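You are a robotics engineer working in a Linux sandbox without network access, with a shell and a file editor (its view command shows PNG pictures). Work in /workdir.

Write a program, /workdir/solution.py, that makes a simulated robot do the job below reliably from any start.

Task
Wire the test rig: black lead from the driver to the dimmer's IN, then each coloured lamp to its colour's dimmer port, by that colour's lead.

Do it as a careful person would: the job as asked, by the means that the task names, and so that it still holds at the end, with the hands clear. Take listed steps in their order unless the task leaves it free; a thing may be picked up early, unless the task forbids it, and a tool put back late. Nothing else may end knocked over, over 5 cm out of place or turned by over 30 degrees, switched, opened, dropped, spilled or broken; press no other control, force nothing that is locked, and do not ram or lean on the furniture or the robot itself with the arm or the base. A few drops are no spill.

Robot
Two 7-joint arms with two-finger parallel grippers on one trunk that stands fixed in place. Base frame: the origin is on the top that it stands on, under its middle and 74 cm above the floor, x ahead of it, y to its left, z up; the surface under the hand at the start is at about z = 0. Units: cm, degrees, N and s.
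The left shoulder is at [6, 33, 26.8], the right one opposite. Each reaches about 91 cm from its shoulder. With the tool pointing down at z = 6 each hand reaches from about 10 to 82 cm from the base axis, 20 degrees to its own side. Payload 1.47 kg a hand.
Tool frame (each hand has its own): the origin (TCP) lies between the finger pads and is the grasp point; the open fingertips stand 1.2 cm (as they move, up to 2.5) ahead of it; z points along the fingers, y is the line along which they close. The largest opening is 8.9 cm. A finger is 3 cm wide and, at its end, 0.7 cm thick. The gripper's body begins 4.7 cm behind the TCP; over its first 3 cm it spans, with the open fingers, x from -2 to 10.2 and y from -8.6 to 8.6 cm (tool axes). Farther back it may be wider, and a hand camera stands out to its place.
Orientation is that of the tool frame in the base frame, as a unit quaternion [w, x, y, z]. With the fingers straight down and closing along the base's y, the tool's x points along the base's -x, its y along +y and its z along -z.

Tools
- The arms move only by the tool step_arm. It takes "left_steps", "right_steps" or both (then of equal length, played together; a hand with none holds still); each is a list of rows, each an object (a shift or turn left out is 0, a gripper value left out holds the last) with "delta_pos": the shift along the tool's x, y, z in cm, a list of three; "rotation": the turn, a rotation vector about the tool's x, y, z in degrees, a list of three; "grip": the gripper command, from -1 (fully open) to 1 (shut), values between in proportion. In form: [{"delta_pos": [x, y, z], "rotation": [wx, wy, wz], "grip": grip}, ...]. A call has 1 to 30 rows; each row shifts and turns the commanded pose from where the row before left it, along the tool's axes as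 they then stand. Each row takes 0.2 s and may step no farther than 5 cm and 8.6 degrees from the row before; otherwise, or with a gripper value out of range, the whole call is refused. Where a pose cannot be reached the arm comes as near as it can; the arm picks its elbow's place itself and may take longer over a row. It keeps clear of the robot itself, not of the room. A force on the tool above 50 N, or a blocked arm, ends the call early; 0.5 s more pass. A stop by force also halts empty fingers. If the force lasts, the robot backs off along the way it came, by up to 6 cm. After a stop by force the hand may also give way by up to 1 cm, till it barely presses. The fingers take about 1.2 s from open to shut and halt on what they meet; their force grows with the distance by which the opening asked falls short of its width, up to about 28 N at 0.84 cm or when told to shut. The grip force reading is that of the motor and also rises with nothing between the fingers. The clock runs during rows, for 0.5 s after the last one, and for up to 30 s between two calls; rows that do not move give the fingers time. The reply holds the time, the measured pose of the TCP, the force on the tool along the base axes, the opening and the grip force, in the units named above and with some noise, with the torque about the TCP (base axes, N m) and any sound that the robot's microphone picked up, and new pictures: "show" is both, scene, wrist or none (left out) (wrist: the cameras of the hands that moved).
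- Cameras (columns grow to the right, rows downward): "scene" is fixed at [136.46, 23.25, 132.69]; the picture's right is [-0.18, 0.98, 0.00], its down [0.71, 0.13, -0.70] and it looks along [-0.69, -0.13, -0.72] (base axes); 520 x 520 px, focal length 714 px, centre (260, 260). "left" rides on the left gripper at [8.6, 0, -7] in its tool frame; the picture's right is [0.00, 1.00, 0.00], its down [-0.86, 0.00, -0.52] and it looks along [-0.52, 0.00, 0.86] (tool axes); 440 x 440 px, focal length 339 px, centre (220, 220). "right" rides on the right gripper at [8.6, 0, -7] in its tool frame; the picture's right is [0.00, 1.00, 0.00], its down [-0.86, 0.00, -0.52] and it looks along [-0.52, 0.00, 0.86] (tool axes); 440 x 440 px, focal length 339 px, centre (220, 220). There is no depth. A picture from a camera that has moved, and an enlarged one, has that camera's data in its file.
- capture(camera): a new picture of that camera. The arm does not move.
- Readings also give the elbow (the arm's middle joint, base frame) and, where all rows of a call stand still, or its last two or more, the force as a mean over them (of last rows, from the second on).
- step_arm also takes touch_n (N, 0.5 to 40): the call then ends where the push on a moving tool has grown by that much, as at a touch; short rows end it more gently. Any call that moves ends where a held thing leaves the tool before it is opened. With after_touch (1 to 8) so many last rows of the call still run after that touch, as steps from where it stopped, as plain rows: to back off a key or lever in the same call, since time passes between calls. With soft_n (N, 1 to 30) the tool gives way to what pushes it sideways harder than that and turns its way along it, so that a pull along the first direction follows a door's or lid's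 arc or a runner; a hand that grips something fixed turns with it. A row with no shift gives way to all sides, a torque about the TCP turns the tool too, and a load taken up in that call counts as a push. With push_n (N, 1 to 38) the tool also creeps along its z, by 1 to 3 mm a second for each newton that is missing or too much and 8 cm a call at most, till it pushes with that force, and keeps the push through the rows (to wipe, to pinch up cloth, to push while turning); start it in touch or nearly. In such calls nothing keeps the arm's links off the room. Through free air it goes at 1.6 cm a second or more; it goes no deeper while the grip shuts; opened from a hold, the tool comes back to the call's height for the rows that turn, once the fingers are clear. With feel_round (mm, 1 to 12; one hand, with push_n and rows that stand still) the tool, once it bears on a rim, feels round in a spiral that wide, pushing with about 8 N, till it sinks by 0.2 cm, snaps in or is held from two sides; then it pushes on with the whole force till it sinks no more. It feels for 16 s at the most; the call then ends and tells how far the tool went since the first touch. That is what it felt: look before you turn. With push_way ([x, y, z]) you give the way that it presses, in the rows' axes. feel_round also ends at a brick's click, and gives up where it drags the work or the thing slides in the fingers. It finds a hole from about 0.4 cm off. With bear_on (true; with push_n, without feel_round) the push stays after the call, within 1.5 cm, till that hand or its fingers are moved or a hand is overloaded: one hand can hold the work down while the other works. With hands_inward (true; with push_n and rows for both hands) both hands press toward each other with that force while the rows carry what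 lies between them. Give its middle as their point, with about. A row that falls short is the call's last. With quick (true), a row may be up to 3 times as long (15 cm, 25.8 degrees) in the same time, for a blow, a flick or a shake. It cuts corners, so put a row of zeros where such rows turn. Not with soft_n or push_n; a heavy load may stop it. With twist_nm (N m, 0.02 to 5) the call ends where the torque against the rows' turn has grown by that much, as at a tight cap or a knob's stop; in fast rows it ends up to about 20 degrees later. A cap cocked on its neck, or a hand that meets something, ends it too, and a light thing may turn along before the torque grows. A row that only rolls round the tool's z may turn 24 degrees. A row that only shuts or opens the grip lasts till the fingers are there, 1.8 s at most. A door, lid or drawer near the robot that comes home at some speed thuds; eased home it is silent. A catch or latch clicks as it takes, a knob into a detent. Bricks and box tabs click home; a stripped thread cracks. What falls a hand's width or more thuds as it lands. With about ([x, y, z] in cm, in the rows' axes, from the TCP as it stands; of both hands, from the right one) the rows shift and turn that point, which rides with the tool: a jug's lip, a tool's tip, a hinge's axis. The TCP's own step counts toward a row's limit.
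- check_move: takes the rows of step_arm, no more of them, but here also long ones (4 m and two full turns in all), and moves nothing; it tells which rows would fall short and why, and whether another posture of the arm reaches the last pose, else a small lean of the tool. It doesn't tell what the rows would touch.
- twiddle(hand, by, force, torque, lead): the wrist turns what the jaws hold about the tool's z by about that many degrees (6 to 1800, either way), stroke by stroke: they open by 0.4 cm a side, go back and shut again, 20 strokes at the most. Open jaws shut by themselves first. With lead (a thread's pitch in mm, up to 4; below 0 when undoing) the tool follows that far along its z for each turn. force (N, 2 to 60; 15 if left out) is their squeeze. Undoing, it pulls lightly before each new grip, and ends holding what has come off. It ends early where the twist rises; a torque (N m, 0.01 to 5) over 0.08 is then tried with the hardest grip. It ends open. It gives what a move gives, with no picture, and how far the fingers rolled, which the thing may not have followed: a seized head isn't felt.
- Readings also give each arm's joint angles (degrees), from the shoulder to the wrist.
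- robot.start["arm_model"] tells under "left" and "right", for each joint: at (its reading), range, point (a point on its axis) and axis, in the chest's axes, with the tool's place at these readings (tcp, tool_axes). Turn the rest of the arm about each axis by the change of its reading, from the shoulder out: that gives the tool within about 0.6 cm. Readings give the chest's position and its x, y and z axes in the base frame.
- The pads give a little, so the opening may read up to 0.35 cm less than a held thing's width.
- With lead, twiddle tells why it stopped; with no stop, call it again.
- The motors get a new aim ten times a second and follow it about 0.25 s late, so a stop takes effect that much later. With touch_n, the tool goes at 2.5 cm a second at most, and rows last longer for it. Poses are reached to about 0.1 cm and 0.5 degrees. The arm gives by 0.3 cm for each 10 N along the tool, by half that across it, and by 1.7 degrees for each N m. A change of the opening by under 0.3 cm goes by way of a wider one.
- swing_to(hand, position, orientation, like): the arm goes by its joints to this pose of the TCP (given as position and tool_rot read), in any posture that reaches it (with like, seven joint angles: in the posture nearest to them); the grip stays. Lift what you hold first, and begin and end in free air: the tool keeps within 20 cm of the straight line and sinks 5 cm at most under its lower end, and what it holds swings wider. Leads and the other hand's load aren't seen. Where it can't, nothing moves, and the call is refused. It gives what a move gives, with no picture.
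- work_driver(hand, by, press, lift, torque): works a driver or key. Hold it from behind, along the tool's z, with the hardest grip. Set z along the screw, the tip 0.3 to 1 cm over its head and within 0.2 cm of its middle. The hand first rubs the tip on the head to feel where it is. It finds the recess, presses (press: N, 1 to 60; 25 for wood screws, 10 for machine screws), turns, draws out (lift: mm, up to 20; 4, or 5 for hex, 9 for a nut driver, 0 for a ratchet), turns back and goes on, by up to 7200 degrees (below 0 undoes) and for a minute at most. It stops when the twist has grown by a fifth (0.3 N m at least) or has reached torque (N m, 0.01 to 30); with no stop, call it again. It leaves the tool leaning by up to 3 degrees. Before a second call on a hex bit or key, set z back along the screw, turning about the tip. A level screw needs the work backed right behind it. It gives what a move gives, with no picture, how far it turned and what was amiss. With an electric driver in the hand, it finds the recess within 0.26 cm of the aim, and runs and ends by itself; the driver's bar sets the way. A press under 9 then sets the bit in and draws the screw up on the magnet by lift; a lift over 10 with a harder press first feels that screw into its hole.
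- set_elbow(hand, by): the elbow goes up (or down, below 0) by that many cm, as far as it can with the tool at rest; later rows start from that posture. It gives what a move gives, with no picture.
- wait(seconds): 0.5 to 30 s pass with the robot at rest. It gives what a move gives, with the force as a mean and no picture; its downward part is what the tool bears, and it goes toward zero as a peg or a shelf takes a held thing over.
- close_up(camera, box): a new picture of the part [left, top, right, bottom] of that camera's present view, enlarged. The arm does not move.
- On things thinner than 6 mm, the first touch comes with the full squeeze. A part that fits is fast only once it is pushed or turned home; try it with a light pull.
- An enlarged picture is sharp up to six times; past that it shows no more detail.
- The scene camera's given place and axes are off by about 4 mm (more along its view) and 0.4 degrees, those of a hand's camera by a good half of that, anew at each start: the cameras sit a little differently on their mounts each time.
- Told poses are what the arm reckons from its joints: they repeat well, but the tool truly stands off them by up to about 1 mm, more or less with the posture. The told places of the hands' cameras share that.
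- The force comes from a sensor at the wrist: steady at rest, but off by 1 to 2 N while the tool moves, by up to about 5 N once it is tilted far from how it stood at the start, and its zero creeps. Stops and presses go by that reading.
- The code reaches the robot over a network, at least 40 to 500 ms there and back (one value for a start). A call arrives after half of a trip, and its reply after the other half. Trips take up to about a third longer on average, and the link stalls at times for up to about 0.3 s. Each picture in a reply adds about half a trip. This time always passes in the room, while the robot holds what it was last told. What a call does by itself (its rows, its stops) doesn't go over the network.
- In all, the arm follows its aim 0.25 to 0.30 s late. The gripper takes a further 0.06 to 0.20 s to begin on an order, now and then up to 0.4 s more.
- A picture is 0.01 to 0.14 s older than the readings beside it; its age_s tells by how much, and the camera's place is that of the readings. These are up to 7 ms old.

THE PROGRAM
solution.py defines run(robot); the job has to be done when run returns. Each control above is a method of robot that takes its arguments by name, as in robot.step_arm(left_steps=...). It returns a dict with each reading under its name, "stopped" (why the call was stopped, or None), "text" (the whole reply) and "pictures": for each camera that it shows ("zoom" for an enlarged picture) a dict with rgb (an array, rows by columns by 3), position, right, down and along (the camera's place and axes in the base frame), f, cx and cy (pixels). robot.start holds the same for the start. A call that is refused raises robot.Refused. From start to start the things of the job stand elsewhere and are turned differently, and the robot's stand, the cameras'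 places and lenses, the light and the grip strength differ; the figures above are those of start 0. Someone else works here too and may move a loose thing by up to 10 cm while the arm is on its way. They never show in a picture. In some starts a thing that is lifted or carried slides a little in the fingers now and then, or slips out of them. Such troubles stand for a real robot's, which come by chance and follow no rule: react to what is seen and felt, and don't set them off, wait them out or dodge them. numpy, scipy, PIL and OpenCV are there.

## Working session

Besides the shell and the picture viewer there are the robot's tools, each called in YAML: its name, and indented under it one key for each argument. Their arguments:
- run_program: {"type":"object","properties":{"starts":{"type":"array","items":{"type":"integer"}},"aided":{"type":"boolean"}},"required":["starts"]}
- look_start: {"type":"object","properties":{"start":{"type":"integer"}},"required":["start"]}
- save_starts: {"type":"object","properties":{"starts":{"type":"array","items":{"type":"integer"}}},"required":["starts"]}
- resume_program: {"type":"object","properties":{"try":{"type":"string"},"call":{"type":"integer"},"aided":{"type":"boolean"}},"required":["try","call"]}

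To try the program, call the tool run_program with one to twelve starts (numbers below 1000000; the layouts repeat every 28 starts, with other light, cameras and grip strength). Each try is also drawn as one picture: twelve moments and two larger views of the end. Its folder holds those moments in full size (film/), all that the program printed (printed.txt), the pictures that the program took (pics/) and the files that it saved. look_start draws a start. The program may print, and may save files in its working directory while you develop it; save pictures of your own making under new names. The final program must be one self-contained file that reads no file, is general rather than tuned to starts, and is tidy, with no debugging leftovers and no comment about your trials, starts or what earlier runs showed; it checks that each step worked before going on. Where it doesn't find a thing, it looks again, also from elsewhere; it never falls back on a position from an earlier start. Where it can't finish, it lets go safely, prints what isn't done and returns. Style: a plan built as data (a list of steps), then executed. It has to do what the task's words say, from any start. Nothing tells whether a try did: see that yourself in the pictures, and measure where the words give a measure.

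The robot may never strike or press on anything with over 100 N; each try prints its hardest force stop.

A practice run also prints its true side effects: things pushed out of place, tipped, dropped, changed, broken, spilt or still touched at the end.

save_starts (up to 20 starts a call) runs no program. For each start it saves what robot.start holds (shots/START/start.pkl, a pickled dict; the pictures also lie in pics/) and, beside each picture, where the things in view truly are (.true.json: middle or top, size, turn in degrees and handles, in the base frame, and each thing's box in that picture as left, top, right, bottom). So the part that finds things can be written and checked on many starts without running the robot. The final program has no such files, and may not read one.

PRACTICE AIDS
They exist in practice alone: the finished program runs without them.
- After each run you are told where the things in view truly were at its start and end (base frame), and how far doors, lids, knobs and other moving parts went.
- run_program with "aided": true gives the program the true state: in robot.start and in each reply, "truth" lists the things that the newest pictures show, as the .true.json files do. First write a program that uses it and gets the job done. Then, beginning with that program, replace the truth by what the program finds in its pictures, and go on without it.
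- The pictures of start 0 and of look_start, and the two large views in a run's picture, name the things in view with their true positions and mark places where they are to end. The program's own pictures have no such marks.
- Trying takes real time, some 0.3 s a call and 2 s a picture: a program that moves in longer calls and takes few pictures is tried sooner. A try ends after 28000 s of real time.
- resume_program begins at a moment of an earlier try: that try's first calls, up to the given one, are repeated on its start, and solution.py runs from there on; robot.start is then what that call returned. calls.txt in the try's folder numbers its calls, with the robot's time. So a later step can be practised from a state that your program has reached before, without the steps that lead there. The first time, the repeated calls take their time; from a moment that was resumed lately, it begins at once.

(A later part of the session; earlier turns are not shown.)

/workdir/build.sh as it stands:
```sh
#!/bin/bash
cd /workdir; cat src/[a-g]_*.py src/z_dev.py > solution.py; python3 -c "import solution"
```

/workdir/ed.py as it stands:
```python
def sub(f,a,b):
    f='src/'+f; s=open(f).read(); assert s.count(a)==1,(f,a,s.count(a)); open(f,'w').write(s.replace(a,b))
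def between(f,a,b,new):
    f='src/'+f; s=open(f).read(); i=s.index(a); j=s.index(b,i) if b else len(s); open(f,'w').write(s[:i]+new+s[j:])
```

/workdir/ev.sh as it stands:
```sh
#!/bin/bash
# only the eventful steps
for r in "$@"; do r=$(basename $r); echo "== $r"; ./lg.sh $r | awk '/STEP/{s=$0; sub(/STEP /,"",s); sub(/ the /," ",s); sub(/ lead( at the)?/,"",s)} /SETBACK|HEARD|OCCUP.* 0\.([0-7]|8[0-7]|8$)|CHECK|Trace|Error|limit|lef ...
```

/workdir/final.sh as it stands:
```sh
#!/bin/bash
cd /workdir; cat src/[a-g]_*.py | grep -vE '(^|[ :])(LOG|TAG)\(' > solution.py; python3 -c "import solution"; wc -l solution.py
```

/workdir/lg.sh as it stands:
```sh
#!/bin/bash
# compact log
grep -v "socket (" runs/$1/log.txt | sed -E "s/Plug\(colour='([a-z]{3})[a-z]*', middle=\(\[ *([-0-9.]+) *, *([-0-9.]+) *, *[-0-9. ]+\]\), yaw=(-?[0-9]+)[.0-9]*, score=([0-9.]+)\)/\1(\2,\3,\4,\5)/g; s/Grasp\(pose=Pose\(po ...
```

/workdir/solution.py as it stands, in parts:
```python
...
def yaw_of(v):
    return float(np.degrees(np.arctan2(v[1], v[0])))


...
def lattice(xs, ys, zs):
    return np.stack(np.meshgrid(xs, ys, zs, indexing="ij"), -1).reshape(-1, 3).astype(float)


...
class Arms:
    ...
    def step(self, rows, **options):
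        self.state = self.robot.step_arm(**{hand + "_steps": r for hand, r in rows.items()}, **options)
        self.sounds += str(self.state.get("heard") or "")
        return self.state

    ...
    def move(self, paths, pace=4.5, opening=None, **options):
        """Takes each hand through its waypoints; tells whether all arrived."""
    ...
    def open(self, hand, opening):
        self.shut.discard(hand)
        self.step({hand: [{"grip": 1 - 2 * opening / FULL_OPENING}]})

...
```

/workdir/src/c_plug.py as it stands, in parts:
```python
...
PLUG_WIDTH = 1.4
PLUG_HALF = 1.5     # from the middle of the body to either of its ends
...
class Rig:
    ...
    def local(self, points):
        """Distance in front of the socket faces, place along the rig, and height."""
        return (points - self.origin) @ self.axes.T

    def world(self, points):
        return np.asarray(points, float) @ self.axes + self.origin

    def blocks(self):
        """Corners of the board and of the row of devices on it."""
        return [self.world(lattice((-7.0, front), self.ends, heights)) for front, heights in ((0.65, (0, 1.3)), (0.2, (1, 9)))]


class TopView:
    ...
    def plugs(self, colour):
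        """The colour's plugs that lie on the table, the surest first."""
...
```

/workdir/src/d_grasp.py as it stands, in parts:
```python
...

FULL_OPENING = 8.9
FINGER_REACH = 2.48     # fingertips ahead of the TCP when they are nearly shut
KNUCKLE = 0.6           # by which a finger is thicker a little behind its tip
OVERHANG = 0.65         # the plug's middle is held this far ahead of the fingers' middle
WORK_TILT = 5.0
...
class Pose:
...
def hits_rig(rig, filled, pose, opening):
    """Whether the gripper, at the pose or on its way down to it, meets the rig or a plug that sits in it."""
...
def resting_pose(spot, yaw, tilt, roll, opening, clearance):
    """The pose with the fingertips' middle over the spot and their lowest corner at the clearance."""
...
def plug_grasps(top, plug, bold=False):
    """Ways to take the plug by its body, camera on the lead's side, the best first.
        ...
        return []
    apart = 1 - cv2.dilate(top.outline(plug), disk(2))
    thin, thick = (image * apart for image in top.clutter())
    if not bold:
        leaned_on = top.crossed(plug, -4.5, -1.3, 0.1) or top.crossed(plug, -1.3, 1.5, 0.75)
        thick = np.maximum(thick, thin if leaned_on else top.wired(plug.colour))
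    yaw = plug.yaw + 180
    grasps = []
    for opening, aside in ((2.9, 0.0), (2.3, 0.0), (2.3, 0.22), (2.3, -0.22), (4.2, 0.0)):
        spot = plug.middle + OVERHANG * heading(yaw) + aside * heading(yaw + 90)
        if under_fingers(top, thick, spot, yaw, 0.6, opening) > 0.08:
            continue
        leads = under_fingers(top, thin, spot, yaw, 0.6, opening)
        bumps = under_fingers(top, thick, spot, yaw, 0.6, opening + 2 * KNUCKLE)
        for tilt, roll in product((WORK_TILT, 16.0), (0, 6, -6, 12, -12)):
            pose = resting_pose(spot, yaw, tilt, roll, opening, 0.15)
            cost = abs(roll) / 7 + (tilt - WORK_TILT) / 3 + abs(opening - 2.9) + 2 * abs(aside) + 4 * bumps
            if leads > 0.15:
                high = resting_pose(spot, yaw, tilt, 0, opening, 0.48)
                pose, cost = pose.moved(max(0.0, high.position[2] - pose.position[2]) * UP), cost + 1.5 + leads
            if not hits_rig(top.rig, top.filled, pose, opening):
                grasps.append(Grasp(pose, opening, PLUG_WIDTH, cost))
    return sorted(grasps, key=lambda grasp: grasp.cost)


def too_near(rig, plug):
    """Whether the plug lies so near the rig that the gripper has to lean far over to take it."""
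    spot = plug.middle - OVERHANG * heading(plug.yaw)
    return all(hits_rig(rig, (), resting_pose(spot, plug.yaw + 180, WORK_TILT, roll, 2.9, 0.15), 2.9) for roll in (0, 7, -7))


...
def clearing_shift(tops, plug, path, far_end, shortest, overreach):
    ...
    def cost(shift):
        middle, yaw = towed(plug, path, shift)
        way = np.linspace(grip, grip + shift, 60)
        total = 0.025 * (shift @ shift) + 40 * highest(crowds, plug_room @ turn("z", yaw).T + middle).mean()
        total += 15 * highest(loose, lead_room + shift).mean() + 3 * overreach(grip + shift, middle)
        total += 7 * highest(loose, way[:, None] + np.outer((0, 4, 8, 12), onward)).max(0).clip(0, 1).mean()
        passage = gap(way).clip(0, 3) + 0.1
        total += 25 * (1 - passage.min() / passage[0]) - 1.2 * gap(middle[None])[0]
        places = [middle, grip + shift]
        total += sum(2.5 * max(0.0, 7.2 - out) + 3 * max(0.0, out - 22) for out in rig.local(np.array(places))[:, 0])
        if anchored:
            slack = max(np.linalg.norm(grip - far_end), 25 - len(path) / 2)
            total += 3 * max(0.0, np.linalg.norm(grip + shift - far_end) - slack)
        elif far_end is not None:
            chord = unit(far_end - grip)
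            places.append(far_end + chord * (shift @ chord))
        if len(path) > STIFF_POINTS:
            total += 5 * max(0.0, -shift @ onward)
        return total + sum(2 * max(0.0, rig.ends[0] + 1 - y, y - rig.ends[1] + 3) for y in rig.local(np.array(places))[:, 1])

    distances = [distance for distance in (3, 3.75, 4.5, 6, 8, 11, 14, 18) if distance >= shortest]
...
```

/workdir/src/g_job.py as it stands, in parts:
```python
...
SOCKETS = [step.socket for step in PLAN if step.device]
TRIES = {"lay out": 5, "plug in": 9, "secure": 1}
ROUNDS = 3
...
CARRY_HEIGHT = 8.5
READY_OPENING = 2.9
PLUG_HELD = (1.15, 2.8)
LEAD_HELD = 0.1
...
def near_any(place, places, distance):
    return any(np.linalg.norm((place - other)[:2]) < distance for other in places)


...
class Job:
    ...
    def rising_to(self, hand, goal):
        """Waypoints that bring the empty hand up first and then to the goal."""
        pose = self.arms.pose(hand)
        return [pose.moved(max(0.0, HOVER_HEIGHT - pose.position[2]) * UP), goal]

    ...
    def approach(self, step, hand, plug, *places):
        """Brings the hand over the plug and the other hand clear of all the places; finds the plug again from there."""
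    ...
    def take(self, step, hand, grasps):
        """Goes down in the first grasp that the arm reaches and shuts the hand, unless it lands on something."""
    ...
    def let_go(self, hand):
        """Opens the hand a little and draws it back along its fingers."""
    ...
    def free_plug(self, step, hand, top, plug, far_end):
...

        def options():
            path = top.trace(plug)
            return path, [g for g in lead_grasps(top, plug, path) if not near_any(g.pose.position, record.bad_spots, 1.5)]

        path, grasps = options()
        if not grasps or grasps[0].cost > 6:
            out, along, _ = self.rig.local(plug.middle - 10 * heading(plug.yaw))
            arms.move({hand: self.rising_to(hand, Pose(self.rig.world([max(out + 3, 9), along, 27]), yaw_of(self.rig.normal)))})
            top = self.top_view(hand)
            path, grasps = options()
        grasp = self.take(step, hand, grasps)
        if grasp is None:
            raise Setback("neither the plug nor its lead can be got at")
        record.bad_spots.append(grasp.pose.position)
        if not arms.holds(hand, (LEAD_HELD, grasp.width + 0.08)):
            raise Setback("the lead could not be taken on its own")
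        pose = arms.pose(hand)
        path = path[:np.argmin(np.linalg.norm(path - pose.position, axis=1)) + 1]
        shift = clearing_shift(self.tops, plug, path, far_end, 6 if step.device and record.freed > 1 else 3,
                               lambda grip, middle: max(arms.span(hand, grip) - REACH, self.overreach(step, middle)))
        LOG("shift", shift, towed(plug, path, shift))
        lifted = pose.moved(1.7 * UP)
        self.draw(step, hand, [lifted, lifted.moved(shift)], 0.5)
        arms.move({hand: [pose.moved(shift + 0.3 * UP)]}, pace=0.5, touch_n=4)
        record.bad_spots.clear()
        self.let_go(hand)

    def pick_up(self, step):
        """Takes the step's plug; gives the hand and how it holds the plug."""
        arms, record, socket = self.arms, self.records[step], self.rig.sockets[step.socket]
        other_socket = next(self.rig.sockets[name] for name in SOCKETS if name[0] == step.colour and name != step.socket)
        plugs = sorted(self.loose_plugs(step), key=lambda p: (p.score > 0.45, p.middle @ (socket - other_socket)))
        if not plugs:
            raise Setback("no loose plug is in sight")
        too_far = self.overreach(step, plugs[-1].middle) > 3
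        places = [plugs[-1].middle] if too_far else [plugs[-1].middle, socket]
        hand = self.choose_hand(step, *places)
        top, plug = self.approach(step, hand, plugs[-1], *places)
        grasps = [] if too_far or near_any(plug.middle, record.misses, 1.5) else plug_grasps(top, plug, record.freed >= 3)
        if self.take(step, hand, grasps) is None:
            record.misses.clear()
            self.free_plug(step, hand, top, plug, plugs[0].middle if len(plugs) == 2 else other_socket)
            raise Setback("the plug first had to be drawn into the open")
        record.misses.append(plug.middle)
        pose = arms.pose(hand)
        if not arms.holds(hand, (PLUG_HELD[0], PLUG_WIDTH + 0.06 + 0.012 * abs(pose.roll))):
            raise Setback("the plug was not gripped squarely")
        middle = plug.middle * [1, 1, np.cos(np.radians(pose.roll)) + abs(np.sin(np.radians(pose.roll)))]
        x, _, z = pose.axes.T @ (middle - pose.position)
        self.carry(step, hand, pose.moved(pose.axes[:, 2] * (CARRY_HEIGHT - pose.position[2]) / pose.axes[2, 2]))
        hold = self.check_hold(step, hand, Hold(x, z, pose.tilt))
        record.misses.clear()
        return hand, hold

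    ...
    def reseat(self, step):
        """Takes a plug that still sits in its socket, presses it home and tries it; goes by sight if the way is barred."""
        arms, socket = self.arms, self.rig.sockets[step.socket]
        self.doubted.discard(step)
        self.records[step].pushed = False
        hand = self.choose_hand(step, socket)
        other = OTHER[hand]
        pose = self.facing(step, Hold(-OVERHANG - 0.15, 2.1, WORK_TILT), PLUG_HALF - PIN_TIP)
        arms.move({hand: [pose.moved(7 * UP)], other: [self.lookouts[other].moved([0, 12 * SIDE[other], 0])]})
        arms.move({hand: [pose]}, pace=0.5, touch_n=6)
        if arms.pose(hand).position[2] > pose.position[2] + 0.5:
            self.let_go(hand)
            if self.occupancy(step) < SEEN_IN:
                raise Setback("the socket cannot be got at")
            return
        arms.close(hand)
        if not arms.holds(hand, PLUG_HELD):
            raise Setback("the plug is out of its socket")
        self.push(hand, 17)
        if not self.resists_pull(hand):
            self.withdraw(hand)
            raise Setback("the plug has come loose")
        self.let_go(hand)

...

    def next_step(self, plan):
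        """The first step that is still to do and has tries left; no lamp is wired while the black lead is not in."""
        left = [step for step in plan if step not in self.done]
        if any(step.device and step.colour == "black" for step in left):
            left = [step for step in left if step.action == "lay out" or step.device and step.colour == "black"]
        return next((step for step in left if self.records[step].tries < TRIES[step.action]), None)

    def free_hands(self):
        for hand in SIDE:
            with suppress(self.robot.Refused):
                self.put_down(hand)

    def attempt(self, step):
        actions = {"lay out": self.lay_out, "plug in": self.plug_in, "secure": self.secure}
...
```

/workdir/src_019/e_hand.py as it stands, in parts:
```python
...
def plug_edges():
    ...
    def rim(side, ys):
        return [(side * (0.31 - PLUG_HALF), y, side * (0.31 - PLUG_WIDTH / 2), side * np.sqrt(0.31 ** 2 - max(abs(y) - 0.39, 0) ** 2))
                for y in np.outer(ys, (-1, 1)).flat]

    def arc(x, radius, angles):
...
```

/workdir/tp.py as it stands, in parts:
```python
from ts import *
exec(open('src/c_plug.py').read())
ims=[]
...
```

View /workdir/runs/023_start40032/film.png

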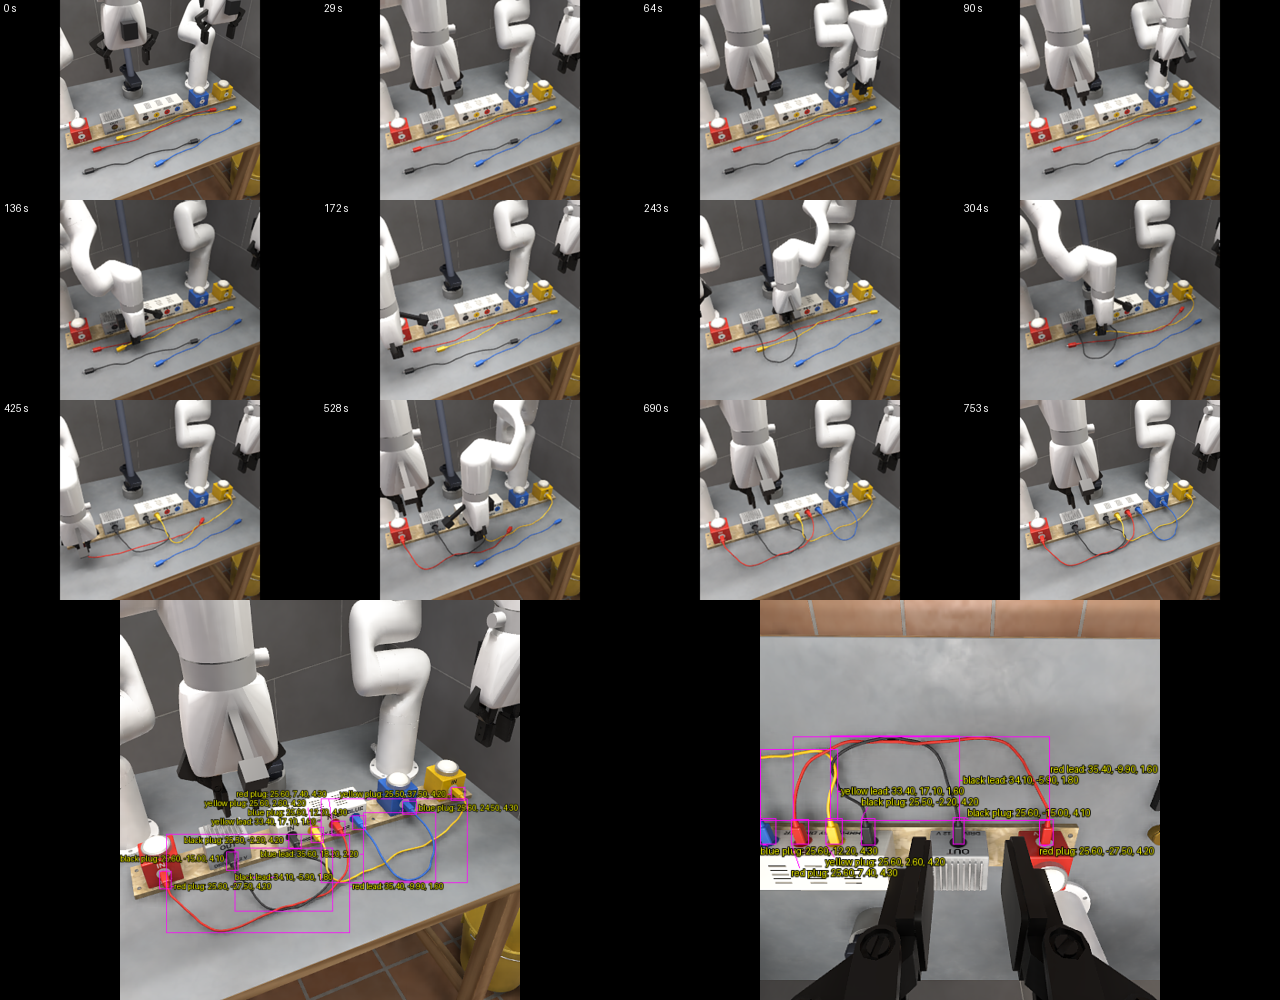

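```bash
cd /workdir && python3 - <<'E'
from ed import *
sub('g_job.py','TRIES = {"lay out": 5,','TRIES = {"lay out": 6,')
sub('g_job.py','''        record.bad_spots.clear()
        self.let_go(hand)''','''        for record in self.records.values():
            record.bad_spots.clear()
        self.let_go(hand)''')
between('g_job.py','''    def next_step(self, plan):''','''    def free_hands(self):''','''    def next_step(self, plan):
        """The first step that is still to do and has tries left.

        Leads are laid out by turns, since one may be in another's way; no lamp is wired while the black lead is not in.
        """
        left = [step for step in plan if step not in self.done]
        if any(step.device and step.colour == "black" for step in left):
            left = [step for step in left if step.action == "lay out" or step.device and step.colour == "black"]
        left = [step for step in left if self.records[step].tries < TRIES[step.action]]
        laying = [step for step in left if step.action == "lay out"]
        return min(laying or left[:1], key=lambda step: self.records[step].tries // 3, default=None)

''')
sub('g_job.py','''        """Takes a plug that still sits in its socket, presses it home and tries it; goes by sight if the way is barred."""''',
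'''        """Takes a plug that still sits in its socket, presses it home and tries it; if it can't, it goes by sight."""''')
sub('g_job.py','''            arms.move({hand: self.rising_to(hand, Pose(self.rig.world([max(out + 3, 9), along, 27]), yaw_of(self.rig.normal)))})
''','''            overview = Pose(self.rig.world([max(out + 3, 9), along, 27]), yaw_of(self.rig.normal))
            arms.move({hand: self.rising_to(hand, overview)})
''')
sub('c_plug.py','''        return [self.world(lattice((-7.0, front), self.ends, heights)) for front, heights in ((0.65, (0, 1.3)), (0.2, (1, 9)))]''',
'''        board, devices = lattice((-7, 0.65), self.ends, (0, 1.3)), lattice((-7, 0.2), self.ends, (1, 9))
        return [self.world(board), self.world(devices)]''')
sub('e_hand.py','''        return [(side * (0.31 - PLUG_HALF), y, side * (0.31 - PLUG_WIDTH / 2), side * np.sqrt(0.31 ** 2 - max(abs(y) - 0.39, 0) ** 2))
                for y in np.outer(ys, (-1, 1)).flat]
''','''        x, z = side * (0.31 - PLUG_HALF), side * (0.31 - PLUG_WIDTH / 2)
        return [(x, y, z, side * np.sqrt(0.31 ** 2 - max(abs(y) - 0.39, 0) ** 2)) for y in np.outer(ys, (-1, 1)).flat]
''')
sub('d_grasp.py','''    return all(hits_rig(rig, (), resting_pose(spot, plug.yaw + 180, WORK_TILT, roll, 2.9, 0.15), 2.9) for roll in (0, 7, -7))
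''','''    poses = [resting_pose(spot, plug.yaw + 180, WORK_TILT, roll, READY_OPENING, 0.15) for roll in (0, 7, -7)]
    return all(hits_rig(rig, (), pose, READY_OPENING) for pose in poses)
''')
sub('d_grasp.py','''        return total + sum(2 * max(0.0, rig.ends[0] + 1 - y, y - rig.ends[1] + 3) for y in rig.local(np.array(places))[:, 1])
''','''        alongs = rig.local(np.array(places))[:, 1]
        return total + sum(2 * max(0.0, rig.ends[0] + 1 - along, along - rig.ends[1] + 3) for along in alongs)
''')
sub('g_job.py','READY_OPENING = 2.9\n','')
sub('d_grasp.py','FULL_OPENING = 8.9\n','FULL_OPENING = 8.9\nREADY_OPENING = 2.9\n')
sub('d_grasp.py','in ((2.9, 0.0), (2.3, 0.0)','in ((READY_OPENING, 0.0), (2.3, 0.0)')
sub('d_grasp.py','abs(opening - 2.9)','abs(opening - READY_OPENING)')
sub('g_job.py','''        top, plug = self.approach(step, hand, plugs[-1], *places)
        grasps = [] if too_far or near_any(plug.middle, record.misses, 1.5) else plug_grasps(top, plug, record.freed >= 3)
        if self.take(step, hand, grasps) is None:
''','''        top, plug = self.approach(step, hand, plugs[-1], *places)
        hopeless = too_far or near_any(plug.middle, record.misses, 1.5)
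        if hopeless or self.take(step, hand, plug_grasps(top, plug, bold=record.freed >= 3)) is None:
''')
E
./final.sh; grep -nE "LOG|TAG|truth|pickle" solution.py; awk 'length>122' solution.py | wc -l
python3 - <<'E'
import ast,re
s=open('/workdir/solution.py').read(); t=ast.parse(s)
names=[n.name for n in ast.walk(t) if isinstance(n,(ast.FunctionDef,ast.ClassDef))]+[x.id for n in t.body if isinstance(n,ast.Assign) for x in n.targets]+[a.name for n in t.body if isinstance(n,ast.ImportFrom) for a in n.names]
print('unused:',[n for n in names if len(re.findall(r'\b'+n+r'\b',s))<2])
for f in ast.walk(t):
    if isinstance(f,ast.FunctionDef):
        st={n.id for n in ast.walk(f) if isinstance(n,ast.Name) and isinstance(n.ctx,ast.Store)}|{a.arg for a in f.args.args}
        ld={n.id for n in ast.walk(f) if isinstance(n,ast.Name) and isinstance(n.ctx,ast.Load)}
        if st-ld-{'_','self'}: print(f.name,st-ld)
E
sed -n '/def free_plug/,/def carry/p' solution.py
```

```text
1431 solution.py
4
unused: ['run', '__post_init__', '__str__']
    def free_plug(self, step, hand, top, plug, far_end):
        """Draws a plug that the fingers cannot get at into the open, by its lead."""
        arms, record = self.arms, self.records[step]
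        record.freed += 1

        def options():
            path = top.trace(plug)
            return path, [g for g in lead_grasps(top, plug, path) if not near_any(g.pose.position, record.bad_spots, 1.5)]

        path, grasps = options()
        if not grasps or grasps[0].cost > 6:
            out, along, _ = self.rig.local(plug.middle - 10 * heading(plug.yaw))
            overview = Pose(self.rig.world([max(out + 3, 9), along, 27]), yaw_of(self.rig.normal))
            arms.move({hand: self.rising_to(hand, overview)})
            top = self.top_view(hand)
            path, grasps = options()
        grasp = self.take(step, hand, grasps)
        if grasp is None:
            raise Setback("neither the plug nor its lead can be got at")
        record.bad_spots.append(grasp.pose.position)
        if not arms.holds(hand, (LEAD_HELD, grasp.width + 0.08)):
            raise Setback("the lead could not be taken on its own")
        pose = arms.pose(hand)
        path = path[:np.argmin(np.linalg.norm(path - pose.position, axis=1)) + 1]
        shift = clearing_shift(self.tops, plug, path, far_end, 6 if step.device and record.freed > 1 else 3,
                               lambda grip, middle: max(arms.span(hand, grip) - REACH, self.overreach(step, middle)))
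        lifted = pose.moved(1.7 * UP)
        self.draw(step, hand, [lifted, lifted.moved(shift)], 0.5)
        arms.move({hand: [pose.moved(shift + 0.3 * UP)]}, pace=0.5, touch_n=4)
        for record in self.records.values():
            record.bad_spots.clear()
        self.let_go(hand)

    def pick_up(self, step):
        """Takes the step's plug; gives the hand and how it holds the plug."""
        arms, record, socket = self.arms, self.records[step], self.rig.sockets[step.socket]
        other_socket = next(self.rig.sockets[name] for name in SOCKETS if name[0] == step.colour and name != step.socket)
        plugs = sorted(self.loose_plugs(step), key=lambda p: (p.score > 0.45, p.middle @ (socket - other_socket)))
        if not plugs:
            raise Setback("no loose plug is in sight")
        too_far = self.overreach(step, plugs[-1].middle) > 3
        places = [plugs[-1].middle] if too_far else [plugs[-1].middle, socket]
        hand = self.choose_hand(step, *places)
        top, plug = self.approach(step, hand, plugs[-1], *places)
        hopeless = too_far or near_any(plug.middle, record.misses, 1.5)
        if hopeless or self.take(step, hand, plug_grasps(top, plug, bold=record.freed >= 3)) is None:
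            record.misses.clear()
            self.free_plug(step, hand, top, plug, plugs[0].middle if len(plugs) == 2 else other_socket)
            raise Setback("the plug first had to be drawn into the open")
        record.misses.append(plug.middle)
        pose = arms.pose(hand)
        if not arms.holds(hand, (PLUG_HELD[0], PLUG_WIDTH + 0.06 + 0.012 * abs(pose.roll))):
            raise Setback("the plug was not gripped squarely")
        middle = plug.middle * [1, 1, np.cos(np.radians(pose.roll)) + abs(np.sin(np.radians(pose.roll)))]
        x, _, z = pose.axes.T @ (middle - pose.position)
        self.carry(step, hand, pose.moved(pose.axes[:, 2] * (CARRY_HEIGHT - pose.position[2]) / pose.axes[2, 2]))
        hold = self.check_hold(step, hand, Hold(x, z, pose.tilt))
        record.misses.clear()
        return hand, hold

    def carry(self, step, hand, goal):
```

```bash
cd /workdir && python3 - <<'E'
from ed import *
sub('g_job.py','''        for record in self.records.values():
            record.bad_spots.clear()''','''        for any_record in self.records.values():
            any_record.bad_spots.clear()''')
E
./build.sh
```

```text
(no output)
```

resume_program:
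  try: "019_start20035"
  call: 55

```text
start 20035: the program ran to its end; ended at 518 s after 272 calls; force stops 0; side effects: none; picture: runs/024_start20035/film.png
truly, at the start (base frame, cm): blue lead middle [43.7, 17.7, 0.2]; blue plug middle [44.8, -1.8, 0.7], turned -70.0 degrees; blue plug middle [42.6, 37.1, 0.7], turned 106.0 degrees; black lead middle [41.3, -2.3, 0.2]; black plug middle [42.6, -21.8, 0.7], turned -68.0 degrees; black plug middle [40.0, 17.1, 0.7], turned 111.0 degrees; yellow lead middle [31.2, -5.9, 0.3]; yellow plug middle [40.7, -29.9, 0.7], turned -80.0 degrees; yellow plug middle [25.8, 19.5, 0.7], turned 107.0 degrees; red lead middle [29.0, 5.8, 0.4]; red plug middle [32.3, -19.6, 0.7], turned -121.0 degrees; red plug middle [28.1, 31.4, 0.7], turned 121.0 degrees
truly, at the end (base frame, cm): blue lead middle [35.6, 18.1, 2.2]; blue plug middle [25.6, 12.2, 4.3], turned 171.0 degrees; blue plug middle [25.6, 24.5, 4.3], turned 174.0 degrees; black lead middle [35.5, -8.7, 2.2]; black plug middle [25.6, -15.0, 4.2], turned -161.0 degrees; black plug middle [25.6, -2.2, 4.3], turned 144.0 degrees; yellow lead middle [35.7, 20.0, 1.8]; yellow plug middle [25.6, 2.6, 4.3], turned 175.0 degrees; yellow plug middle [25.6, 37.5, 4.2], turned 124.0 degrees; red lead middle [35.7, -10.2, 1.6]; red plug middle [25.6, -27.5, 4.3], turned -146.0 degrees; red plug middle [25.6, 7.4, 4.3], turned -178.0 degrees; round joiner middle [37.8, -44.0, 1.1], turned 90.0 degrees
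The rig is wired.
```

```bash
cd /workdir && ./ev.sh runs/024_* | cut -c1-110
```

```text
== 024_start20035
[20 p11 t102] lay out yellow: the lead could not be taken on its own
[33 p15 t124] lay out yellow: the lead could not be taken on its own
[46 p19 t145] lay out yellow: FREED
[61 p23 t170] lay out yellow: FREED
[144 p44 t310] plug in yellow dimmer: FREED
```

```bash
cd /workdir && ./final.sh && grep -cE "LOG|TAG|truth|pickle" solution.py; cp solution.py final_v1.txt; md5sum solution.py; tail -18 solution.py
```

```text
1431 solution.py
0
281c5aa63ef86b8765220a82c05e846a  solution.py
        self.free_hands()
        with suppress(self.robot.Refused):
            self.arms.move({hand: self.rising_to(hand, self.lookouts[hand]) for hand in SIDE})


def run(robot):
    job = Job(robot)
    try:
        job.find_rig()
        job.execute(PLAN)
    except Exception as trouble:
        print(f"Cannot go on: {trouble!r}.")
    job.stand_clear()
    left = [step for step in PLAN if step.device and step not in job.done]
    for step in left:
        print(f"Not done: {step} ({job.records[step].reason}).")
    if not left:
        print("The rig is wired.")
```

run_program:
  starts: [700020,700015,700007,700004,700022,700000,700009,700012,700018,700025]

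```text
start 700020: the program ran to its end; ended at 435 s after 267 calls; force stops 0; side effects: none; picture: runs/025_start700020/film.png
truly, at the start (base frame, cm): blue lead middle [41.2, 14.3, 0.2]; blue plug middle [44.2, -4.9, 0.7], turned -64.0 degrees; blue plug middle [38.1, 33.5, 0.7], turned 111.0 degrees; black lead middle [38.9, -8.2, 0.2]; black plug middle [37.5, -27.6, 0.7], turned -76.0 degrees; black plug middle [40.2, 11.2, 0.7], turned 103.0 degrees; yellow lead middle [27.1, 11.7, 0.2]; yellow plug middle [27.1, -14.1, 0.7], turned -80.0 degrees; yellow plug middle [29.9, 37.3, 0.7], turned 104.0 degrees; red lead middle [28.0, 2.5, 0.3]; red plug middle [29.2, -23.4, 0.7], turned -124.0 degrees; red plug middle [27.4, 28.3, 0.7], turned 90.0 degrees
truly, at the end (base frame, cm): blue lead middle [35.6, 18.1, 2.2]; blue plug middle [25.6, 12.2, 4.3], turned -162.0 degrees; blue plug middle [25.6, 24.5, 4.3], turned 165.0 degrees; black lead middle [33.8, -4.6, 3.2]; black plug middle [25.6, -15.0, 4.3], turned -176.0 degrees; black plug middle [25.6, -2.1, 4.3], turned -163.0 degrees; yellow lead middle [35.3, 19.0, 1.8]; yellow plug middle [25.6, 2.6, 4.3], turned 165.0 degrees; yellow plug middle [25.6, 37.5, 4.3], turned 174.0 degrees; red lead middle [35.7, -10.3, 1.6]; red plug middle [25.6, -27.5, 4.3], turned -178.0 degrees; red plug middle [25.6, 7.4, 4.3], turned -176.0 degrees; round joiner middle [37.8, -44.0, 1.1], turned 90.0 degrees
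The rig is wired.

start 700015: the program ran to its end; ended at 394 s after 245 calls; force stops 0; side effects: none; picture: runs/025_start700015/film.png
truly, at the start (base frame, cm): blue lead middle [43.7, 17.7, 0.2]; blue plug middle [44.8, -1.8, 0.7], turned -70.0 degrees; blue plug middle [42.6, 37.1, 0.7], turned 106.0 degrees; black lead middle [41.3, -2.3, 0.2]; black plug middle [42.6, -21.7, 0.7], turned -68.0 degrees; black plug middle [40.0, 17.1, 0.7], turned 111.0 degrees; yellow lead middle [31.2, -5.8, 0.3]; yellow plug middle [40.7, -29.9, 0.7], turned -80.0 degrees; yellow plug middle [25.7, 19.5, 0.7], turned 107.0 degrees; red lead middle [29.0, 5.8, 0.4]; red plug middle [32.3, -19.6, 0.7], turned -121.0 degrees; red plug middle [28.1, 31.4, 0.7], turned 121.0 degrees
truly, at the end (base frame, cm): blue lead middle [35.6, 18.1, 2.2]; blue plug middle [25.6, 12.2, 4.3], turned -167.0 degrees; blue plug middle [25.6, 24.5, 4.3], turned -175.0 degrees; black lead middle [35.5, -8.7, 2.3]; black plug middle [25.6, -15.0, 4.3], turned 172.0 degrees; black plug middle [25.6, -2.2, 4.3], turned -178.0 degrees; yellow lead middle [35.7, 20.0, 1.8]; yellow plug middle [25.6, 2.6, 4.3], turned -172.0 degrees; yellow plug middle [25.6, 37.5, 4.2], turned -155.0 degrees; red lead middle [35.7, -10.2, 1.7]; red plug middle [25.6, -27.5, 4.3], turned 169.0 degrees; red plug middle [25.6, 7.4, 4.3], turned 171.0 degrees
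The rig is wired.

start 700007: the program ran to its end; ended at 481 s after 293 calls; force stops 0; side effects: none; picture: runs/025_start700007/film.png
truly, at the start (base frame, cm): blue lead middle [45.0, 18.5, 0.2]; blue plug middle [46.4, -0.9, 0.7], turned -69.0 degrees; blue plug middle [43.7, 37.9, 0.7], turned 107.0 degrees; black lead middle [37.0, 1.7, 0.2]; black plug middle [40.7, -17.2, 0.7], turned -65.0 degrees; black plug middle [33.1, 20.7, 0.7], turned 128.0 degrees; yellow lead middle [36.7, -0.6, 0.3]; yellow plug middle [36.4, -26.4, 0.7], turned -70.0 degrees; yellow plug middle [37.7, 25.2, 0.7], turned 39.0 degrees; red lead middle [34.1, 9.7, 0.3]; red plug middle [30.3, -15.9, 0.7], turned -128.0 degrees; red plug middle [37.9, 35.3, 0.7], turned 84.0 degrees
truly, at the end (base frame, cm): blue lead middle [35.6, 18.2, 2.2]; blue plug middle [25.6, 12.2, 4.3], turned -159.0 degrees; blue plug middle [25.6, 24.5, 4.3], turned 179.0 degrees; black lead middle [34.5, -6.1, 2.0]; black plug middle [25.6, -15.0, 4.1], turned -5.0 degrees; black plug middle [25.6, -2.2, 4.3], turned 143.0 degrees; yellow lead middle [35.7, 20.1, 1.7]; yellow plug middle [25.6, 2.6, 4.3], turned 170.0 degrees; yellow plug middle [25.6, 37.5, 4.2], turned 163.0 degrees; red lead middle [35.8, -9.9, 1.9]; red plug middle [25.6, -27.5, 4.3], turned 137.0 degrees; red plug middle [25.6, 7.4, 4.3], turned 173.0 degrees
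The rig is wired.

start 700004: the program ran to its end; ended at 393 s after 228 calls; force stops 0; side effects: none; picture: runs/025_start700004/film.png
truly, at the start (base frame, cm): blue lead middle [43.1, 17.6, 0.2]; blue plug middle [42.8, -1.9, 0.7], turned -74.0 degrees; blue plug middle [43.5, 37.1, 0.7], turned 102.0 degrees; black lead middle [41.1, 11.0, 0.2]; black plug middle [40.9, -8.5, 0.7], turned -72.0 degrees; black plug middle [41.1, 30.5, 0.7], turned 107.0 degrees; yellow lead middle [27.2, 14.1, 0.2]; yellow plug middle [27.2, -11.9, 0.7], turned -89.0 degrees; yellow plug middle [27.0, 40.0, 0.7], turned 111.0 degrees; red lead middle [31.3, 2.6, 0.2]; red plug middle [31.5, -23.3, 0.7], turned -96.0 degrees; red plug middle [31.0, 28.6, 0.7], turned 88.0 degrees
truly, at the end (base frame, cm): blue lead middle [35.6, 18.2, 2.2]; blue plug middle [25.6, 12.2, 4.3], turned 166.0 degrees; blue plug middle [25.6, 24.5, 4.3], turned -130.0 degrees; black lead middle [33.9, -4.6, 3.1]; black plug middle [25.6, -15.0, 4.2], turned -169.0 degrees; black plug middle [25.6, -2.1, 4.3], turned -140.0 degrees; yellow lead middle [35.2, 18.9, 1.7]; yellow plug middle [25.6, 2.6, 4.3], turned -164.0 degrees; yellow plug middle [25.6, 37.5, 4.3], turned 148.0 degrees; red lead middle [35.6, -10.4, 1.6]; red plug middle [25.6, -27.5, 4.3], turned -180.0 degrees; red plug middle [25.6, 7.4, 4.3], turned 169.0 degrees
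The rig is wired.

start 700022: the program ran to its end; ended at 431 s after 271 calls; force stops 0; side effects: none; picture: runs/025_start700022/film.png
truly, at the start (base frame, cm): blue lead middle [42.7, 8.2, 0.2]; blue plug middle [43.7, -11.2, 0.7], turned -70.0 degrees; blue plug middle [41.6, 27.7, 0.7], turned 106.0 degrees; black lead middle [27.4, -12.7, 0.2]; black plug middle [26.7, -32.2, 0.7], turned -75.0 degrees; black plug middle [27.9, 6.7, 0.7], turned 105.0 degrees; yellow lead middle [36.3, -3.5, 0.3]; yellow plug middle [38.2, -29.4, 0.7], turned -83.0 degrees; yellow plug middle [32.8, 22.0, 0.7], turned 110.0 degrees; red lead middle [33.5, 5.1, 0.2]; red plug middle [29.7, -20.3, 0.7], turned -97.0 degrees; red plug middle [36.9, 30.4, 0.7], turned 68.0 degrees; round joiner middle [37.8, -44.0, 1.1], turned 90.0 degrees
truly, at the end (base frame, cm): blue lead middle [35.7, 18.2, 2.2]; blue plug middle [25.7, 12.2, 4.3], turned 177.0 degrees; blue plug middle [25.6, 24.5, 4.3], turned -162.0 degrees; black lead middle [35.3, -7.2, 2.0]; black plug middle [25.6, -14.9, 4.2], turned 172.0 degrees; black plug middle [25.6, -2.1, 4.2], turned -175.0 degrees; yellow lead middle [35.8, 20.2, 1.7]; yellow plug middle [25.6, 2.6, 4.2], turned 172.0 degrees; yellow plug middle [25.6, 37.5, 4.2], turned 148.0 degrees; red lead middle [36.0, -10.0, 1.9]; red plug middle [25.6, -27.5, 4.3], turned 180.0 degrees; red plug middle [25.6, 7.4, 4.3], turned 165.0 degrees; round joiner middle [37.8, -44.0, 1.1], turned 90.0 degrees
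The rig is wired.

start 700000: the program ran to its end; ended at 596 s after 299 calls; force stops 0; side effects: none; picture: runs/025_start700000/film.png
truly, at the start (base frame, cm): blue lead middle [45.6, 11.1, 0.2]; blue plug middle [43.8, -8.3, 0.7], turned -78.0 degrees; blue plug middle [47.4, 30.5, 0.7], turned 97.0 degrees; black lead middle [39.5, -4.5, 0.2]; black plug middle [41.8, -23.9, 0.7], turned -66.0 degrees; black plug middle [37.2, 14.8, 0.7], turned 113.0 degrees; yellow lead middle [34.3, 0.5, 0.2]; yellow plug middle [31.9, -25.4, 0.7], turned -179.0 degrees; yellow plug middle [36.5, 26.4, 0.7], turned 111.0 degrees; red lead middle [32.2, 7.9, 0.3]; red plug middle [33.6, -18.1, 0.7], turned -85.0 degrees; red plug middle [30.8, 33.8, 0.7], turned 152.0 degrees
truly, at the end (base frame, cm): blue lead middle [35.6, 23.2, 2.2]; blue plug middle [25.6, 17.2, 4.3], turned -155.0 degrees; blue plug middle [25.6, 29.5, 4.3], turned -160.0 degrees; black lead middle [35.3, -3.2, 1.9]; black plug middle [25.6, -10.0, 4.2], turned 146.0 degrees; black plug middle [25.6, 2.8, 4.1], turned -4.0 degrees; yellow lead middle [35.8, 24.6, 1.6]; yellow plug middle [25.6, 7.6, 4.2], turned -150.0 degrees; yellow plug middle [25.7, 42.5, 4.2], turned 112.0 degrees; red lead middle [36.1, -5.1, 1.9]; red plug middle [25.6, -22.5, 4.3], turned 157.0 degrees; red plug middle [25.6, 12.4, 4.3], turned 149.0 degrees; round joiner middle [37.8, -39.0, 1.1], turned 90.0 degrees
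The rig is wired.

start 700009: the program ran to its end; ended at 394 s after 256 calls; force stops 0; side effects: none; picture: runs/025_start700009/film.png
truly, at the start (base frame, cm): blue lead middle [44.9, 2.5, 0.2]; blue plug middle [43.0, -16.9, 0.7], turned -79.0 degrees; blue plug middle [46.9, 21.9, 0.7], turned 97.0 degrees; black lead middle [37.5, 0.2, 0.2]; black plug middle [37.6, -19.3, 0.7], turned -73.0 degrees; black plug middle [37.4, 19.7, 0.7], turned 105.0 degrees; yellow lead middle [33.9, -3.4, 0.3]; yellow plug middle [36.2, -29.3, 0.7], turned -108.0 degrees; yellow plug middle [30.9, 22.4, 0.7], turned 126.0 degrees; red lead middle [33.5, 9.8, 0.2]; red plug middle [29.1, -15.7, 0.7], turned -100.0 degrees; red plug middle [38.2, 35.1, 0.7], turned 83.0 degrees
truly, at the end (base frame, cm): blue lead middle [35.6, 18.1, 2.2]; blue plug middle [25.6, 12.2, 4.3], turned -180.0 degrees; blue plug middle [25.6, 24.5, 4.3], turned -163.0 degrees; black lead middle [35.5, -8.6, 2.2]; black plug middle [25.6, -15.0, 4.3], turned -144.0 degrees; black plug middle [25.6, -2.2, 4.2], turned -159.0 degrees; yellow lead middle [35.8, 20.1, 1.7]; yellow plug middle [25.6, 2.6, 4.3], turned -169.0 degrees; yellow plug middle [25.6, 37.5, 4.2], turned 165.0 degrees; red lead middle [35.8, -10.0, 1.7]; red plug middle [25.7, -27.5, 4.3], turned 163.0 degrees; red plug middle [25.6, 7.4, 4.3], turned 174.0 degrees; round joiner middle [37.8, -44.0, 1.1], turned 90.0 degrees
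The rig is wired.

start 700012: the program ran to its end; ended at 421 s after 215 calls; force stops 0; side effects: none; picture: runs/025_start700012/film.png
truly, at the start (base frame, cm): blue lead middle [44.6, 18.7, 0.2]; blue plug middle [42.4, -0.7, 0.7], turned -80.0 degrees; blue plug middle [46.9, 38.0, 0.7], turned 96.0 degrees; black lead middle [35.6, 1.5, 0.4]; black plug middle [42.3, -16.4, 0.7], turned -134.0 degrees; black plug middle [35.2, 19.8, 0.7], turned 123.0 degrees; yellow lead middle [37.7, 11.8, 0.2]; yellow plug middle [33.5, -13.8, 0.7], turned -117.0 degrees; yellow plug middle [41.9, 37.5, 0.7], turned 106.0 degrees; red lead middle [31.2, 8.3, 0.2]; red plug middle [28.9, -17.5, 0.7], turned -103.0 degrees; red plug middle [33.5, 34.2, 0.7], turned 83.0 degrees
truly, at the end (base frame, cm): blue lead middle [35.6, 18.2, 2.2]; blue plug middle [25.6, 12.2, 4.3], turned -150.0 degrees; blue plug middle [25.6, 24.5, 4.3], turned -178.0 degrees; black lead middle [33.8, -4.6, 3.0]; black plug middle [25.6, -15.0, 4.3], turned 158.0 degrees; black plug middle [25.6, -2.1, 4.3], turned -159.0 degrees; yellow lead middle [35.2, 18.9, 1.7]; yellow plug middle [25.6, 2.6, 4.3], turned -174.0 degrees; yellow plug middle [25.6, 37.5, 4.3], turned -172.0 degrees; red lead middle [35.6, -10.4, 1.6]; red plug middle [25.6, -27.5, 4.3], turned 164.0 degrees; red plug middle [25.6, 7.4, 4.3], turned -174.0 degrees
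The rig is wired.

start 700018: the program ran to its end; ended at 394 s after 238 calls; force stops 0; side effects: none; picture: runs/025_start700018/film.png
truly, at the start (base frame, cm): blue lead middle [46.0, 17.7, 0.2]; blue plug middle [46.9, -1.7, 0.7], turned -70.0 degrees; blue plug middle [45.0, 37.2, 0.7], turned 105.0 degrees; black lead middle [33.6, -12.2, 0.4]; black plug middle [34.0, -31.4, 0.7], turned -98.0 degrees; black plug middle [37.7, 6.6, 0.8], turned 76.0 degrees; yellow lead middle [35.9, 6.5, 0.2]; yellow plug middle [38.5, -19.0, 0.7], turned -68.0 degrees; yellow plug middle [34.7, 32.2, 0.7], turned 101.0 degrees; red lead middle [30.3, 13.3, 0.2]; red plug middle [31.3, -12.7, 0.7], turned -109.0 degrees; red plug middle [29.1, 39.2, 0.7], turned 92.0 degrees
truly, at the end (base frame, cm): blue lead middle [35.6, 18.1, 2.2]; blue plug middle [25.6, 12.2, 4.3], turned -159.0 degrees; blue plug middle [25.6, 24.5, 4.3], turned -147.0 degrees; black lead middle [35.5, -8.6, 2.1]; black plug middle [25.6, -15.0, 4.2], turned -176.0 degrees; black plug middle [25.6, -2.2, 4.2], turned -164.0 degrees; yellow lead middle [35.7, 19.9, 1.8]; yellow plug middle [25.6, 2.6, 4.3], turned -163.0 degrees; yellow plug middle [25.6, 37.5, 4.2], turned -152.0 degrees; red lead middle [35.9, -10.2, 1.9]; red plug middle [25.7, -27.5, 4.3], turned 166.0 degrees; red plug middle [25.6, 7.4, 4.3], turned -175.0 degrees
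The rig is wired.

start 700025: the program ran to its end; ended at 728 s after 388 calls; force stops 0; side effects: none; picture: runs/025_start700025/film.png
truly, at the start (base frame, cm): blue lead middle [35.7, 13.3, 0.3]; blue plug middle [31.7, -5.7, 0.8], turned -104.0 degrees; blue plug middle [38.1, 32.6, 0.7], turned 48.0 degrees; black lead middle [43.1, -3.4, 0.2]; black plug middle [45.2, -22.7, 0.7], turned -65.0 degrees; black plug middle [40.8, 16.0, 0.7], turned 114.0 degrees; yellow lead middle [34.0, 13.0, 0.3]; yellow plug middle [37.3, -12.5, 0.7], turned -101.0 degrees; yellow plug middle [29.8, 38.6, 0.7], turned 145.0 degrees; red lead middle [32.6, 2.2, 0.2]; red plug middle [35.6, -23.5, 0.7], turned -89.0 degrees; red plug middle [29.4, 28.0, 0.7], turned 94.0 degrees
truly, at the end (base frame, cm): blue lead middle [35.6, 18.1, 2.1]; blue plug middle [25.6, 12.2, 4.3], turned -171.0 degrees; blue plug middle [25.5, 24.5, 4.2], turned -162.0 degrees; black lead middle [34.4, -5.3, 2.3]; black plug middle [25.5, -15.0, 4.2], turned -81.0 degrees; black plug middle [25.6, -2.2, 4.1], turned -28.0 degrees; yellow lead middle [35.8, 19.8, 1.9]; yellow plug middle [25.5, 2.6, 4.2], turned -88.0 degrees; yellow plug middle [25.5, 37.5, 4.2], turned 152.0 degrees; red lead middle [35.1, -9.4, 1.5]; red plug middle [25.6, -27.5, 4.3], turned -138.0 degrees; red plug middle [25.6, 7.4, 4.3], turned 175.0 degrees
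The rig is wired.
```

```bash
cd /workdir; ls runs/025_start700025; sed -n '28,33p' runs/025_start700025/calls.txt | cut -c1-220; cat runs/025_*/calls.txt | sed -E 's/[-0-9.]+//g' | sort | uniq -c | sort -rn | cut -c1-200 | head -20
```

```text
calls.txt
film
film.png
pics
printed.txt
solution.py
28 50.0 s step_arm
29 51.4 s step_arm
30 53.1 s step_arm
31 56.8 s step_arm
32 57.1 s capture
33 57.7 s capture
   1786   s step_arm
    526   s capture
    247   s close_up
    121   s check_move
     20   s swing_to
```

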